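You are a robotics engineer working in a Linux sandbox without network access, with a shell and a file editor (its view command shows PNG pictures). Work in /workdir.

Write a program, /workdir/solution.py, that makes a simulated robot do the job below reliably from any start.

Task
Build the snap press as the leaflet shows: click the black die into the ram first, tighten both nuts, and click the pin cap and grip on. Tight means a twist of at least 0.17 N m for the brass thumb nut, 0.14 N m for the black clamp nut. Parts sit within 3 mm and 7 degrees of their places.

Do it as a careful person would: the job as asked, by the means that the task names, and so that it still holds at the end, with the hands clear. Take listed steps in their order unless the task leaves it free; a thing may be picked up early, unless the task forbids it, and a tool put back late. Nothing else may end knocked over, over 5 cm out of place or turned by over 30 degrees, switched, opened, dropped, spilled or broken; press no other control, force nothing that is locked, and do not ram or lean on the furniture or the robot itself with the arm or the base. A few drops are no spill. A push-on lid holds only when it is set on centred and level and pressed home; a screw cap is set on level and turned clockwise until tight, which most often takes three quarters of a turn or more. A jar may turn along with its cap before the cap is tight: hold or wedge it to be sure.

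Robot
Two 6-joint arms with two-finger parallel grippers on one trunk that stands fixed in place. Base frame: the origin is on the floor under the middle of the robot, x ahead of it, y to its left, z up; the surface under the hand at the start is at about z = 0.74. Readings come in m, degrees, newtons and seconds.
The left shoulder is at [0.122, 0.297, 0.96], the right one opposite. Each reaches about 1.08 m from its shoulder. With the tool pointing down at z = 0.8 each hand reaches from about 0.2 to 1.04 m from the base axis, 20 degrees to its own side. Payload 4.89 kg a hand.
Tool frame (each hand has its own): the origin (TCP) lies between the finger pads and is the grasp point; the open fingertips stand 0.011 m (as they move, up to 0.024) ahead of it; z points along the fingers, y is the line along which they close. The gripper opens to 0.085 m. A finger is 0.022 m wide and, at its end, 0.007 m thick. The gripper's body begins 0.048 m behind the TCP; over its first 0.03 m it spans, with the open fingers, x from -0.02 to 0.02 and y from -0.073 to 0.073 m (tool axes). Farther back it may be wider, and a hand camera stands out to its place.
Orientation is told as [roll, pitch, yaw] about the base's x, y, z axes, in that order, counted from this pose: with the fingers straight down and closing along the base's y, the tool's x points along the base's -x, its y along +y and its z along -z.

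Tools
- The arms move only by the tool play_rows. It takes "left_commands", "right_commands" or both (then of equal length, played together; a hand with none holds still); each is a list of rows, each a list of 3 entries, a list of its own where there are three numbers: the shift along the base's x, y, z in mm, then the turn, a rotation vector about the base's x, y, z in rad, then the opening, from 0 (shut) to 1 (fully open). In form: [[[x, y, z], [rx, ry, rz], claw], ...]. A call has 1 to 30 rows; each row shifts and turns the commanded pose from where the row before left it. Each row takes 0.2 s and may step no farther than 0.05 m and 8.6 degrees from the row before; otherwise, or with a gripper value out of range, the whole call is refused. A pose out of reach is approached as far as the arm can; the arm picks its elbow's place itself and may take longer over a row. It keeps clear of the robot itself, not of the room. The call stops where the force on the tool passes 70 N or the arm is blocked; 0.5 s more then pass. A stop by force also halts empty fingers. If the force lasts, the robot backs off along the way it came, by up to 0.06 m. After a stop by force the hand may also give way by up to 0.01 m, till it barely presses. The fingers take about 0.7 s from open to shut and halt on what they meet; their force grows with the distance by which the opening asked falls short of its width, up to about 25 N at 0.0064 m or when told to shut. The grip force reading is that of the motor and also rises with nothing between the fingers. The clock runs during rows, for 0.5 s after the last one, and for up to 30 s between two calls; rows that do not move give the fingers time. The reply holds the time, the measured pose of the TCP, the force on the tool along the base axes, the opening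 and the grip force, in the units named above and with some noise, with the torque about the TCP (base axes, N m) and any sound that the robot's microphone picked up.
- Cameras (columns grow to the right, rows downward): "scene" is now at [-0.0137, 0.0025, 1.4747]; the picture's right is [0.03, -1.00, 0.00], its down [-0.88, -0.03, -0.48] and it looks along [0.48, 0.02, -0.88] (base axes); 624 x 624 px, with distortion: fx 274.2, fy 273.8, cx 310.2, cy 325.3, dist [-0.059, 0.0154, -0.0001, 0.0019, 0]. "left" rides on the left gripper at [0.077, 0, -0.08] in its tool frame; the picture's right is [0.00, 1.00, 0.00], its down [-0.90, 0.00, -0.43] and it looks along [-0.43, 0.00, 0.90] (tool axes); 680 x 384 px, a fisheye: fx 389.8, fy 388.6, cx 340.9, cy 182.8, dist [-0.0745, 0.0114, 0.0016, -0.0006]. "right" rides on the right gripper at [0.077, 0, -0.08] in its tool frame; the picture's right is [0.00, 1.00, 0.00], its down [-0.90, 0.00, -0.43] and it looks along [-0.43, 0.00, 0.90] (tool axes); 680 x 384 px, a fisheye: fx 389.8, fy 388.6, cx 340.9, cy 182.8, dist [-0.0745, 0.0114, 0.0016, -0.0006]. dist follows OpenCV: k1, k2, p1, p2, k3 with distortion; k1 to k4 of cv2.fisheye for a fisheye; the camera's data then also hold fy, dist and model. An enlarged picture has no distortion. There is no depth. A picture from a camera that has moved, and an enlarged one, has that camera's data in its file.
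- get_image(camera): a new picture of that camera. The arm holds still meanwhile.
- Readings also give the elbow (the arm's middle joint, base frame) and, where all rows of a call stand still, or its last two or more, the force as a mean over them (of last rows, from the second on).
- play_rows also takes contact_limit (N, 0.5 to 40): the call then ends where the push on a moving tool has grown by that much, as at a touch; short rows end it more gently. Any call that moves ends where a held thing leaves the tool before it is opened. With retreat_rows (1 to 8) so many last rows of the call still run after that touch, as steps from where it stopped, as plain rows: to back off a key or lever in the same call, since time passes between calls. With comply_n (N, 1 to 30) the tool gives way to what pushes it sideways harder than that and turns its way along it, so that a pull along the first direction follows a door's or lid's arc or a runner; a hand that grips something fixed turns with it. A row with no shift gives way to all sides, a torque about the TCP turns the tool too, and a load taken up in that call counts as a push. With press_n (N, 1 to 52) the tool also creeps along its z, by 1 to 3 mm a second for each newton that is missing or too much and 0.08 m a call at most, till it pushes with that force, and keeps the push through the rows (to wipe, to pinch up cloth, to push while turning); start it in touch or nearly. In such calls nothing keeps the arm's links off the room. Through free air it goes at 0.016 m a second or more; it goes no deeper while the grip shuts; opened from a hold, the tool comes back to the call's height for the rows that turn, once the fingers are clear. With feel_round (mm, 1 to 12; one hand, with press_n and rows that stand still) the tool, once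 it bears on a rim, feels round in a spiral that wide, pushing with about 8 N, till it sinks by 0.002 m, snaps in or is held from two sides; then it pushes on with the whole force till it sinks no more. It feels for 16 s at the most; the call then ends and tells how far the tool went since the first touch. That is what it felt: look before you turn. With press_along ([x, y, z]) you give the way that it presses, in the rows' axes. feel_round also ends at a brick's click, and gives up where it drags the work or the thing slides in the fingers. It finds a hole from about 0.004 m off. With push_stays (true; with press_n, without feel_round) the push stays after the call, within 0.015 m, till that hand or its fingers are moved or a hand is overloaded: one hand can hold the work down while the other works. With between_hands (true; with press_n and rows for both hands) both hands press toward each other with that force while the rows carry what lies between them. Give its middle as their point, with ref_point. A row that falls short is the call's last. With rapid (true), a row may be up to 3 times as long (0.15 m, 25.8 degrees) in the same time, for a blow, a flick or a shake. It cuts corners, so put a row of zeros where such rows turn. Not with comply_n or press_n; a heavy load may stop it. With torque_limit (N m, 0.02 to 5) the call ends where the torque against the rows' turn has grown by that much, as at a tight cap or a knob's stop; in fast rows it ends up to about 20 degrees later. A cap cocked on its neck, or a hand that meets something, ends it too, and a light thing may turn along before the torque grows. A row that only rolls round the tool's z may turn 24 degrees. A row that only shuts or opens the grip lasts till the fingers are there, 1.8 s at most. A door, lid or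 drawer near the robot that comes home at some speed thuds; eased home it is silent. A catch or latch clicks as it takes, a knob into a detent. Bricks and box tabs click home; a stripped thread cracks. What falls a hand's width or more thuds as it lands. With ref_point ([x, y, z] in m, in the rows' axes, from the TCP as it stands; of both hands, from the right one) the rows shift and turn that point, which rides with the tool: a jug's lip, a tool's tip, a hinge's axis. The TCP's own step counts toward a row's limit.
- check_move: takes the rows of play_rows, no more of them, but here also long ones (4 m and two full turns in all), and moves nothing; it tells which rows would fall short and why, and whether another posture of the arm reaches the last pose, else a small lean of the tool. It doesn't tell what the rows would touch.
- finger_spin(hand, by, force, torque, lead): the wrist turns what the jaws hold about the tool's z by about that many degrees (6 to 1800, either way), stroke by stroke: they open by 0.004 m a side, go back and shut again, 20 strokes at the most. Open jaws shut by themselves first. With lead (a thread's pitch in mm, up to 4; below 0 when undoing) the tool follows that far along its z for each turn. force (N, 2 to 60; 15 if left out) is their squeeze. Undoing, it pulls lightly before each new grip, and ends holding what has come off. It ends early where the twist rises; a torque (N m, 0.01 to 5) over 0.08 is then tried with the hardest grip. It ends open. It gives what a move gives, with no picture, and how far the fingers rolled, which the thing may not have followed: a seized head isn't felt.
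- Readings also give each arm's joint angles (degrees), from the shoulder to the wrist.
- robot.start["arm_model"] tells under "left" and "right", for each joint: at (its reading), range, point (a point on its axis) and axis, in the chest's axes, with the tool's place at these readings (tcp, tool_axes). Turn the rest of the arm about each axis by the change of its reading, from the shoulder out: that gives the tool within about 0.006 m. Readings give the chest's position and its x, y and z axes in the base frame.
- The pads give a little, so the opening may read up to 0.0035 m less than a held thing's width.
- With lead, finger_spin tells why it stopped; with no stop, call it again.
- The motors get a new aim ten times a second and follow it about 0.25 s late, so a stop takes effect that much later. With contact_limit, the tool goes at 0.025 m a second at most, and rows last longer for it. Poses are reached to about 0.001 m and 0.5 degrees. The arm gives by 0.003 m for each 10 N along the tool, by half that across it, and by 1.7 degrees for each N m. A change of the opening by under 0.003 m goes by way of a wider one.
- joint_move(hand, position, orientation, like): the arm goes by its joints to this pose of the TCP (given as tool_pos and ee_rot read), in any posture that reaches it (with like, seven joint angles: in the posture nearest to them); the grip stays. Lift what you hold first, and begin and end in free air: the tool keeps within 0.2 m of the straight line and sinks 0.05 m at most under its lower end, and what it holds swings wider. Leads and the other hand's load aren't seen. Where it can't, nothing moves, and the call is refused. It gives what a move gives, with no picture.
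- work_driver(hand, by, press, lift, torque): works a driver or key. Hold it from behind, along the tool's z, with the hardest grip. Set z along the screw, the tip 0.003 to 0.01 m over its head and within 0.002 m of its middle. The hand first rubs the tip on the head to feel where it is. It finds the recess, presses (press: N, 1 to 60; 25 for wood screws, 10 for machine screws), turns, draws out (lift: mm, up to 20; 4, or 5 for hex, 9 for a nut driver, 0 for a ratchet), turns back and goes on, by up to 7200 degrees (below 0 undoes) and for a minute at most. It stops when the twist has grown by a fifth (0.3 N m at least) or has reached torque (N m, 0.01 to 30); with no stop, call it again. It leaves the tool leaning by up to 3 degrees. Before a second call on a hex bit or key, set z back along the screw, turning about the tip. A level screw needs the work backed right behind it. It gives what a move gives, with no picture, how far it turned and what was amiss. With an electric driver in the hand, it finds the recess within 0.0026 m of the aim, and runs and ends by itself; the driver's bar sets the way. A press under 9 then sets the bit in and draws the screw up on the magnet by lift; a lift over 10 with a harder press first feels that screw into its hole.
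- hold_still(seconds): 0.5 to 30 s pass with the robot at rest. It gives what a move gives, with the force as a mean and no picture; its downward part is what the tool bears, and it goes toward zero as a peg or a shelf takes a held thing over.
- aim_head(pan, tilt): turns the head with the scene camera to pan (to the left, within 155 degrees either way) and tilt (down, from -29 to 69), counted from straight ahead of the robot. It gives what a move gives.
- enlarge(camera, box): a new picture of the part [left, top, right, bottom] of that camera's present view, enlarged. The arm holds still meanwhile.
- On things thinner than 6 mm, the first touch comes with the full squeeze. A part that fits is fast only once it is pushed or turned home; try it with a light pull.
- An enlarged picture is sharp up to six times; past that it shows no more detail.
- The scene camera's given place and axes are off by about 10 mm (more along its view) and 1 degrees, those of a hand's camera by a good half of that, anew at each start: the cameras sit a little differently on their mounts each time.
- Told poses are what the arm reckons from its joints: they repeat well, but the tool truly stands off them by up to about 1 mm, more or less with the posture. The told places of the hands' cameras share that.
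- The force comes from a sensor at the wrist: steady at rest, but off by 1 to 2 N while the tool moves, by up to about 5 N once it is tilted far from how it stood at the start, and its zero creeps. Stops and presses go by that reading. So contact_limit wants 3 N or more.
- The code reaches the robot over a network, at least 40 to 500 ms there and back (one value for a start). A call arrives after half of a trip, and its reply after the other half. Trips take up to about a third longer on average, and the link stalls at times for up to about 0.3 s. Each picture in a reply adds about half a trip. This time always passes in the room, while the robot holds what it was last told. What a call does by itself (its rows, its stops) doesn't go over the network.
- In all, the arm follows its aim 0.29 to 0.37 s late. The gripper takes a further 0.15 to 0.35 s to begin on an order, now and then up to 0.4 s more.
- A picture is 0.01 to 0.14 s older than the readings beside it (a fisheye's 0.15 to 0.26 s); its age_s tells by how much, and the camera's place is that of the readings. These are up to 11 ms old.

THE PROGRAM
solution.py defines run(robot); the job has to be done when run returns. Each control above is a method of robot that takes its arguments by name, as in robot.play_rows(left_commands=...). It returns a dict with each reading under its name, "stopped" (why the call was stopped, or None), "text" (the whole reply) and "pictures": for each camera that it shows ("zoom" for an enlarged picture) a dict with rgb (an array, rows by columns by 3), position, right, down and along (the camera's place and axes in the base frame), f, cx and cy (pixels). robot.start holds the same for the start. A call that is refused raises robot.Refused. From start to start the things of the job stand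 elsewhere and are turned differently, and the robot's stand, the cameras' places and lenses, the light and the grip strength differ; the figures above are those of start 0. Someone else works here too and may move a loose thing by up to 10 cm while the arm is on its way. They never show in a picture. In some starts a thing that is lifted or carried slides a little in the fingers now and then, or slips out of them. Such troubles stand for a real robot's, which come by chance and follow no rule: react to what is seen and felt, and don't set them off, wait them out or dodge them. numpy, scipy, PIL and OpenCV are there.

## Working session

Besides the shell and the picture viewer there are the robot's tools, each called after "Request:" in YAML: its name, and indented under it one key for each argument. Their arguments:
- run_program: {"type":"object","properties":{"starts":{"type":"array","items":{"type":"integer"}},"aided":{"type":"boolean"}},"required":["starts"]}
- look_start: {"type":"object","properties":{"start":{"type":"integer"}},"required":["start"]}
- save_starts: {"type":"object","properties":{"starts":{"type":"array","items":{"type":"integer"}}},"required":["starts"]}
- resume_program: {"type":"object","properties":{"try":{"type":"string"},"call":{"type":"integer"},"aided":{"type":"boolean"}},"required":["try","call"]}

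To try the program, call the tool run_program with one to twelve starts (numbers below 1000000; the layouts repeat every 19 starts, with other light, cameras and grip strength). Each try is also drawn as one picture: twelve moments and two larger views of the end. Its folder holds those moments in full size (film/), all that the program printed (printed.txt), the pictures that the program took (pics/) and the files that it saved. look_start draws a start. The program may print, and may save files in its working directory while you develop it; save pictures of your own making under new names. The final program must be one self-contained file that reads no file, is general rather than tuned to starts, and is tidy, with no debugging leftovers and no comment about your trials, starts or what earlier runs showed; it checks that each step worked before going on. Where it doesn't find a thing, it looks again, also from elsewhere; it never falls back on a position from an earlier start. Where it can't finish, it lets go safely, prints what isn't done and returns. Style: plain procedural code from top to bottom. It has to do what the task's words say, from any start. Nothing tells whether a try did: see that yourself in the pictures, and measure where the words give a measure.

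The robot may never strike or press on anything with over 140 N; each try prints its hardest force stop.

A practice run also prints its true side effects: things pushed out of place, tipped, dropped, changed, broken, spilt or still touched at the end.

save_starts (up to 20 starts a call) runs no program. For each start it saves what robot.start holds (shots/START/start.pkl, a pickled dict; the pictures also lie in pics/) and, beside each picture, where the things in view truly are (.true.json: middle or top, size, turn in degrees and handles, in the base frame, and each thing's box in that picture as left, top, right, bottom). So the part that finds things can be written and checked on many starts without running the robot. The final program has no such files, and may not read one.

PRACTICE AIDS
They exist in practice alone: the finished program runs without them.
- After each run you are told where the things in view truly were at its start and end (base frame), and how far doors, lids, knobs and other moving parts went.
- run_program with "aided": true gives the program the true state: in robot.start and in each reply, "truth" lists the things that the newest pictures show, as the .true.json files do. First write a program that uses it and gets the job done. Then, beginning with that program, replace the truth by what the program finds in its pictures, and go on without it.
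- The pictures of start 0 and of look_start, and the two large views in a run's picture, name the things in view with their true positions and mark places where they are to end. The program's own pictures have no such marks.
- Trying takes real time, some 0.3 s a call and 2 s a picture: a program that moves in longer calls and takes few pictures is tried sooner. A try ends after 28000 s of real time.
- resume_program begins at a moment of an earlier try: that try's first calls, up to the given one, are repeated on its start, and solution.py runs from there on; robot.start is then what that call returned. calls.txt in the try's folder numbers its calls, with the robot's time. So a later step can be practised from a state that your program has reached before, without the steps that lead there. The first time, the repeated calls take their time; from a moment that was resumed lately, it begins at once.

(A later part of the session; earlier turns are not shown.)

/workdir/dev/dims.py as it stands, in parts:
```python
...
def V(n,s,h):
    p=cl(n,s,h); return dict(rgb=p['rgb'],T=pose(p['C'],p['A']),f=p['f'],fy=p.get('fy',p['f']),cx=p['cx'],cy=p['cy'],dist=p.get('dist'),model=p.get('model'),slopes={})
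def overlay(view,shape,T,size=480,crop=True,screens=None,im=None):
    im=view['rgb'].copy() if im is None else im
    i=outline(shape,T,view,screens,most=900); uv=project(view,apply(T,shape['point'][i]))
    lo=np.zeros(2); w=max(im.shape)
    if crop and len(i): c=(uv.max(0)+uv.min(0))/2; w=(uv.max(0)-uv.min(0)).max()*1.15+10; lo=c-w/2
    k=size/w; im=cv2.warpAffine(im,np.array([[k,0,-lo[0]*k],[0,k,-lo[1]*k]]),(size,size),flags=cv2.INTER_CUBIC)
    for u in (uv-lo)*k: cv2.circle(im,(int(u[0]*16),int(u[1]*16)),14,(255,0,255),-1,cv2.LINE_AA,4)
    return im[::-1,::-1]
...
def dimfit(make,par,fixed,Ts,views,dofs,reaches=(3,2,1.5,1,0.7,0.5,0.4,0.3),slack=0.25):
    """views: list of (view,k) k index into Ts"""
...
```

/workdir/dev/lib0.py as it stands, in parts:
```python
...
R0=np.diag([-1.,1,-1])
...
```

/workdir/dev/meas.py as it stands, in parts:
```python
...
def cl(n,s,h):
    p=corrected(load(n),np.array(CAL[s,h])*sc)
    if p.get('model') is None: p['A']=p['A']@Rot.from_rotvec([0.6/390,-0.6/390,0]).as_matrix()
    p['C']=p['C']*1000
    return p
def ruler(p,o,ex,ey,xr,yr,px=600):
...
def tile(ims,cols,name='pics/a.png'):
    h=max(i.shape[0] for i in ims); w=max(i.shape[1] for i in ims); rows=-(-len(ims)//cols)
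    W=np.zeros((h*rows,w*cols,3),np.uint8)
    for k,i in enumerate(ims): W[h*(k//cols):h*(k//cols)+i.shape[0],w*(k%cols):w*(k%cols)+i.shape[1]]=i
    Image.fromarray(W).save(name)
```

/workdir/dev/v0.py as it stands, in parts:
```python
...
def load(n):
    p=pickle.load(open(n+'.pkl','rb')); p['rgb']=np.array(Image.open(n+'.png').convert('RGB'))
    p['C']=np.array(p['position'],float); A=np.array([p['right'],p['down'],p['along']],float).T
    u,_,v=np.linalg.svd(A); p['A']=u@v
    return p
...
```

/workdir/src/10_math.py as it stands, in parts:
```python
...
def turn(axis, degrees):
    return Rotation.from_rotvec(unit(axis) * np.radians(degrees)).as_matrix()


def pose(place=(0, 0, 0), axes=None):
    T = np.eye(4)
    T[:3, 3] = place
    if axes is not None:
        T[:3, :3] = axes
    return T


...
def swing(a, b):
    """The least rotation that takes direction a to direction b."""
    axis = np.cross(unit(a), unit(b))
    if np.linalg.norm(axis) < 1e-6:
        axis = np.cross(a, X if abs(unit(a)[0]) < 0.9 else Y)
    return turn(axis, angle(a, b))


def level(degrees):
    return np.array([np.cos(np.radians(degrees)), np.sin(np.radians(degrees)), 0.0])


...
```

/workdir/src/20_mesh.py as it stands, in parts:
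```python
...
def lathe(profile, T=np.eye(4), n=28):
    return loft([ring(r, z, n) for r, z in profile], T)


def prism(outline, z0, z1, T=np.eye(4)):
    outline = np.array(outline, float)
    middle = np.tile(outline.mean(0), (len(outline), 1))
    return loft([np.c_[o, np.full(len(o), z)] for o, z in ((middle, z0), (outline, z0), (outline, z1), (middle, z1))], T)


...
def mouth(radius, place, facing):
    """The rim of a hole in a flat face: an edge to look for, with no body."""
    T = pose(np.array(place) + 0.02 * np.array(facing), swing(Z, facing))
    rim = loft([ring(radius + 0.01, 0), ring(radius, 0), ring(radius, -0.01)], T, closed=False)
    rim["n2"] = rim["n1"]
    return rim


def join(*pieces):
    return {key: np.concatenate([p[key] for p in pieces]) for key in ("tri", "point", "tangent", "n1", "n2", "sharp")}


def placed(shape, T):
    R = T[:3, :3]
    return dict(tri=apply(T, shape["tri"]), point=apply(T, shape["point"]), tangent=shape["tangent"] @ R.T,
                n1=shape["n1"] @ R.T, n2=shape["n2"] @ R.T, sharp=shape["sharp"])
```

View /workdir/pics/a.png

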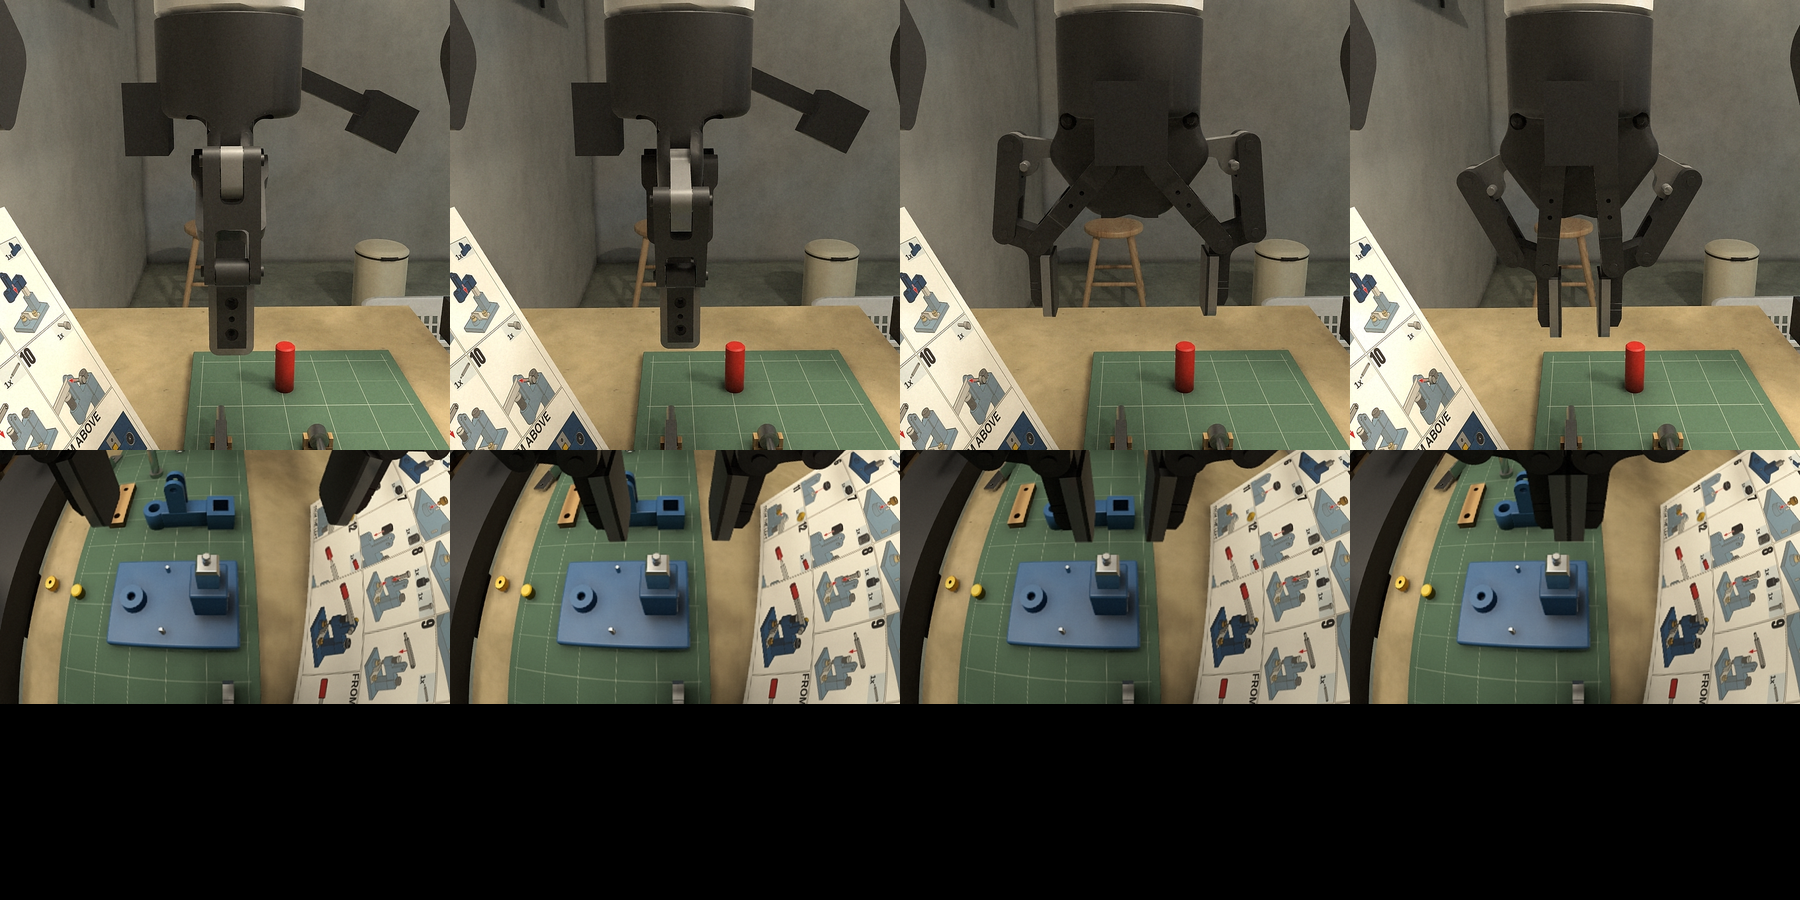

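```bash
cd /workdir; cat > dev/t10.py <<'EOF'
from meas import *
e='runs/006_start0/'; ims=[]
for n,ax in (('g0_0.3',0),('g90_1',1),('g90_0.25',1)):
    (p,R),op=pickle.load(open(e+n+'.tool','rb'))
    ims.append(ruler(cl(e+n,0,'left'),p*1000,R[:,ax],-R[:,2],(-75,105) if ax==0 else (-90,90),(-35,145),600))
tile(ims,3)
EOF
python3 dev/t10.py
```

```text
(no output)
```

View /workdir/pics/a.png

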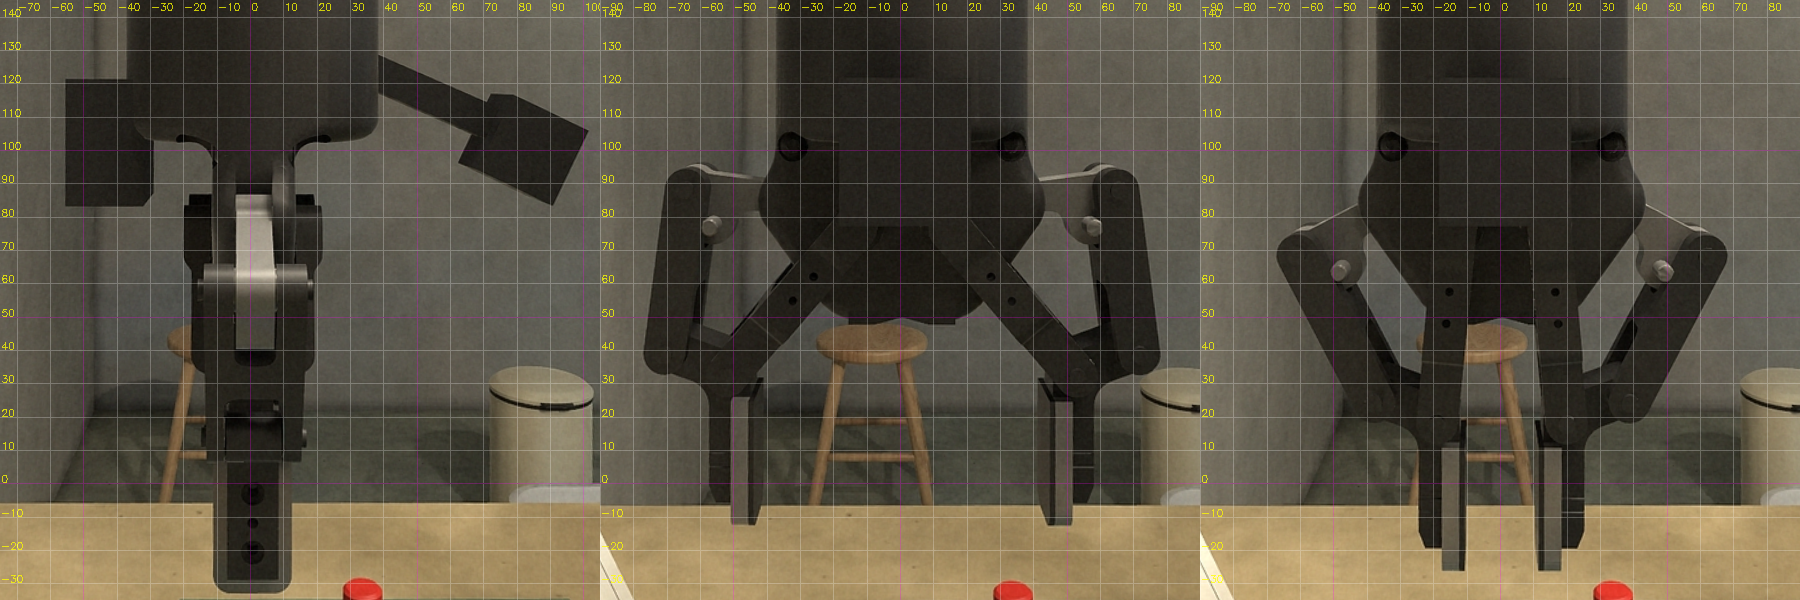

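```bash
cd /workdir; cat > dev/t8.py <<'EOF'
from dims import *
import io,contextlib
def vs(n,h,ks=(0,1,2),s=0,j=0): return [(V(f'runs/005_start{s}/{n}{k}',s,h),j) for k in ks]
ims=[]; P3=[[1,1,1,0,0,0]]; P2=[[1,1,0,0,0,0]]
def two(make,par,fixed,Ts,views,dofs,ks,R=(3,2,1.5,1,0.7,0.5),R2=(0.7,0.5,0.5,0.4,0.3)):
    with contextlib.redirect_stdout(io.StringIO()): o=dimfit(make,par,list(par),Ts,views,dofs,R)
    Ts=list(Ts)
    for (v,k),x in zip(views,o): Ts[k]=x[2]
    o=dimfit(make,par,fixed,Ts,views,dofs,R2); ims.extend(overlay(*o[k],size=320) for k in ks)
def die(sr,sz,R,ch,g1,g2): return join(lathe([(0,0),(sr-1,0),(sr,1),(sr,sz),(R,sz),(R,24-ch),(R-ch,24),(0,24)]),mouth(g1,[0,0,24],Z),mouth(g2,[0,0,24],Z))
two(die,dict(sr=5,sz=11,R=11,ch=1,g1=7.3,g2=5.4),[],[pose([364.4,364.5,749.3])],vs('brass_die','left',(0,1)),P3,(1,))
def nut(br,bz,R,ch,h): return lathe([(h,0),(br,0),(br,bz),(R,bz),(R,17-ch),(R-ch,17),(h,17),(h,0)])
two(nut,dict(br=7.5,bz=5,R=11.8,ch=1,h=3.3),[],[pose([221.6,-20.3,740.6])],vs('brass_thumb_nut','left',(0,2)),P3,(1,))
def bdie(sr,sz,R,ch,H): return lathe([(0,0),(sr-1,0),(sr,1),(sr,sz),(R,sz),(R,H-ch),(R-ch,H),(0,H)])
two(bdie,dict(sr=3.8,sz=9,R=7.5,ch=1.5,H=25),[],[pose([411,-55,747.8],swing(Z,-X)),pose([301.5,317.5,747.8],swing(Z,level(35)))],vs('black_die','right',(0,1),4)+vs('black_die','left',(0,),10,1),[[1]*6,[1,1,0,0,0,1]],(0,1))
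def cap(R,ch,cz): return lathe([(0,0),(R,0),(R,17-cz),(R-ch,17),(0,17)])
two(cap,dict(R=10,ch=2,cz=2),[],[pose([288.2,-36.9,749.3])],vs('pin_cap','left'),P3,(1,))
def grip(R,R0,ch,cz): return lathe([(0,0),(R0,0),(R,60-cz),(R-ch,60),(0,60)])
two(grip,dict(R=12,R0=12,ch=2,cz=2),[],[pose([428.7,-386.5,749.3])],vs('lever_grip','right'),P3,())
def ram(fr,fz,r,ch,cz,h,fc): return lathe([(0,0),(fr-fc,0),(fr,fc),(fr,fz),(r,fz),(r,72-cz),(r-ch,72),(h,72),(h-1,71),(h-1,62),(0,62)])
two(ram,dict(fr=13,fz=10,r=8,ch=1,cz=1.5,h=5,fc=1),[],[pose([375.2,214.5,749.3])],vs('ram','left',(0,1)),P3,(1,))
def pin(r,tip,tz,L,R,ch): return lathe([(0,0),(tip,0),(r,tz),(r,L),(R,L),(R,54-ch),(R-ch,54),(0,54)])
def cradle(y,w,gap,out,bed,top): return join(box(-out,out,y-w,y+w,0,bed),box(gap,out,y-w,y+w,bed,top),box(-out,-gap,y-w,y+w,bed,top))
def pc(y1,g1,o1,b1,t1,y2,g2,o2,b2,t2,w,pz,py,r,L,R): return join(cradle(y1,w,g1,o1,b1,t1),cradle(y2,w,g2,o2,b2,t2),placed(pin(r,2.3,3,L,R,1),pose([0,py,pz],swing(Z,-Y))))
two(pc,dict(y1=18,g1=4.8,o1=8.8,b1=14,t1=20,y2=-19,g2=10.8,o2=14.8,b2=8,t2=19,w=5,pz=18,py=27,r=4,L=38,R=10),[],[pose([407.8,-253.6,749.3])],vs('pivot_pin','right',(0,1))+[(V('runs/005_start0/lever_grip2',0,'right'),0)],[[1,1,0,0,0,0]],(0,1,2),R=(1.5,1),R2=(2,1.5,1,1,0.7,0.5,0.4))
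def lever(e0,ec,w,h,L,tr,TL,eh):
    return join(prism([[-e0,-h+ec],[-e0+ec,-h],[L,-h],[L,h],[-e0+ec,h],[-e0,h-ec]],-w,w,pose(axes=turn(X,90))),lathe([(tr,L-1),(tr,TL-2),(tr-1,TL),(0,TL)],pose(axes=swing(Z,X))),mouth(eh,[0,w,0],Y),mouth(eh,[0,-w,0],-Y),mouth(eh-1,[0,w-0.01,0],Y))
def lc(e0,ec,L,tr,TL,eh,y1,y2,g,o,t): return join(placed(lever(e0,ec,6,8,L,tr,TL,eh),pose([0,0,22],turn(Z,-90))),cradle(y1,5,g,o,14,t),cradle(y2,5,g,o,14,t))
two(lc,dict(e0=11,ec=4.5,L=124,tr=5,TL=155,eh=5.3,y1=-25,y2=-105,g=6.7,o=10.7,t=22),[],[pose([507.8,-161,749.3])],vs('press_lever','right')+[(V('runs/004_start0/z2',0,'right'),0)],[[1,1,0,0,0,0]],(0,1),R=(1.5,1),R2=(2,1.5,1,1,0.7,0.5,0.4))
def guide(L,x0,x1,t,hr,fw,ft,fh): return join(box(x0,x1,-L,L,0,t),box(x0-ft,x0,-fw,fw,0,fh),mouth(hr,[0,42,t],Z),mouth(hr,[0,-42,t],Z))
Tg=pose([445.8,399.3,746.5],turn(Z,112)@turn(X,-6)@turn(Y,6))
two(guide,dict(L=55,x0=-19,x1=19,t=4,hr=3.9,fw=22.5,ft=4.5,fh=28),[],[Tg],vs('edge_guide','left',(0,1,2),10),[[1]*6],(0,1,2),R=(8,6,5,4,3,2,1.5,1),R2=(1.5,1,1,0.7,0.5,0.4))
def block(a,b,h,y1,r1,y2,r2): return join(box(-a,a,-b,b,0,h),mouth(r1,[0,y1,h],Z),mouth(r2,[0,y2,h],Z))
two(block,dict(a=15,b=48,h=14,y1=32.5,r1=4.4,y2=-32.5,r2=5.6),[],[pose([327,131,749.3])],vs('block','left',(0,1)),P2,(0,1),R2=(1.5,1,0.7,0.5,0.4))
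def spring(R,r,H): return lathe([(r,0),(R,0),(R,H),(r,H),(r,0)])
two(spring,dict(R=11.7,r=9.3,H=27),[],[pose([412,299.5,749.3])],vs('return_spring','left',(0,1)),P2,(1,))
tile(ims,6)
EOF
python3 dev/t8.py
```

```text
die sr=5.22, sz=11.81, R=11.09, ch=1.00, g1=7.55, g2=5.52 | med 0.021 off rms 0.04
   at [364.34 364.55 749.56] x [100.   0.   0.] z [  0.   0. 100.]
nut br=7.55, bz=5.94, R=12.18, ch=1.07, h=3.36 | med 0.091 off rms 0.04
   at [221.57 -20.29 741.64] x [100.   0.   0.] z [  0.   0. 100.]
bdie sr=3.67, sz=9.08, R=7.49, ch=1.44, H=25.07 | med 0.063 off rms 0.06
   at [411.09 -54.71 747.81] x [-0.31 78.98 61.33] z [-100.      0.14   -0.68]
   at [300.83 317.72 747.8 ] x [ 32.8  -47.05 -81.92] z [82.03 57.19  0.  ]
cap R=10.06, ch=1.99, cz=2.07 | med 0.027 off rms 0.08
   at [288.2  -36.9  750.48] x [100.   0.   0.] z [  0.   0. 100.]
grip R=12.05, R0=12.08, ch=2.01, cz=2.03 | med 0.040 off rms 0.16
   at [ 428.77 -386.55  749.5 ] x [100.   0.   0.] z [  0.   0. 100.]
ram fr=13.08, fz=9.79, r=8.03, ch=0.97, cz=1.26, h=5.02, fc=0.83 | med 0.046 off rms 0.11
   at [375.22 214.49 750.67] x [100.   0.   0.] z [  0.   0. 100.]
pc y1=18.05, g1=4.60, o1=8.91, b1=14.28, t1=18.88, y2=-18.98, g2=10.58, o2=14.97, b2=7.72, t2=18.86, w=4.93, pz=17.90, py=26.93, r=4.09, L=37.94, R=10.05 | med 0.059 off rms 0.16
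   at [ 407.77 -253.67  749.3 ] x [100.   0.   0.] z [  0.   0. 100.]
lc e0=10.97, ec=4.15, L=123.63, tr=5.04, TL=154.59, eh=5.12, y1=-24.42, y2=-104.39, g=6.81, o=10.94, t=20.90 | med 0.189 off rms 0.17
   at [ 507.57 -161.42  749.3 ] x [100.   0.   0.] z [  0.   0. 100.]
guide L=54.93, x0=-18.77, x1=18.96, t=4.63, hr=3.62, fw=22.03, ft=4.64, fh=27.94 | med 0.106 off rms 0.05
   at [447.08 399.35 747.02] x [-37.71  91.57 -13.89] z [ 0.09 15.04 98.86]
block a=14.99, b=48.11, h=13.96, y1=32.69, r1=4.59, y2=-32.63, r2=5.81 | med 0.039 off rms 0.19
   at [327.55 131.56 749.3 ] x [100.   0.   0.] z [  0.   0. 100.]
spring R=11.72, r=9.53, H=26.22 | med 0.093 off rms 0.06
   at [412.15 299.5  749.3 ] x [100.   0.   0.] z [  0.   0. 100.]
```

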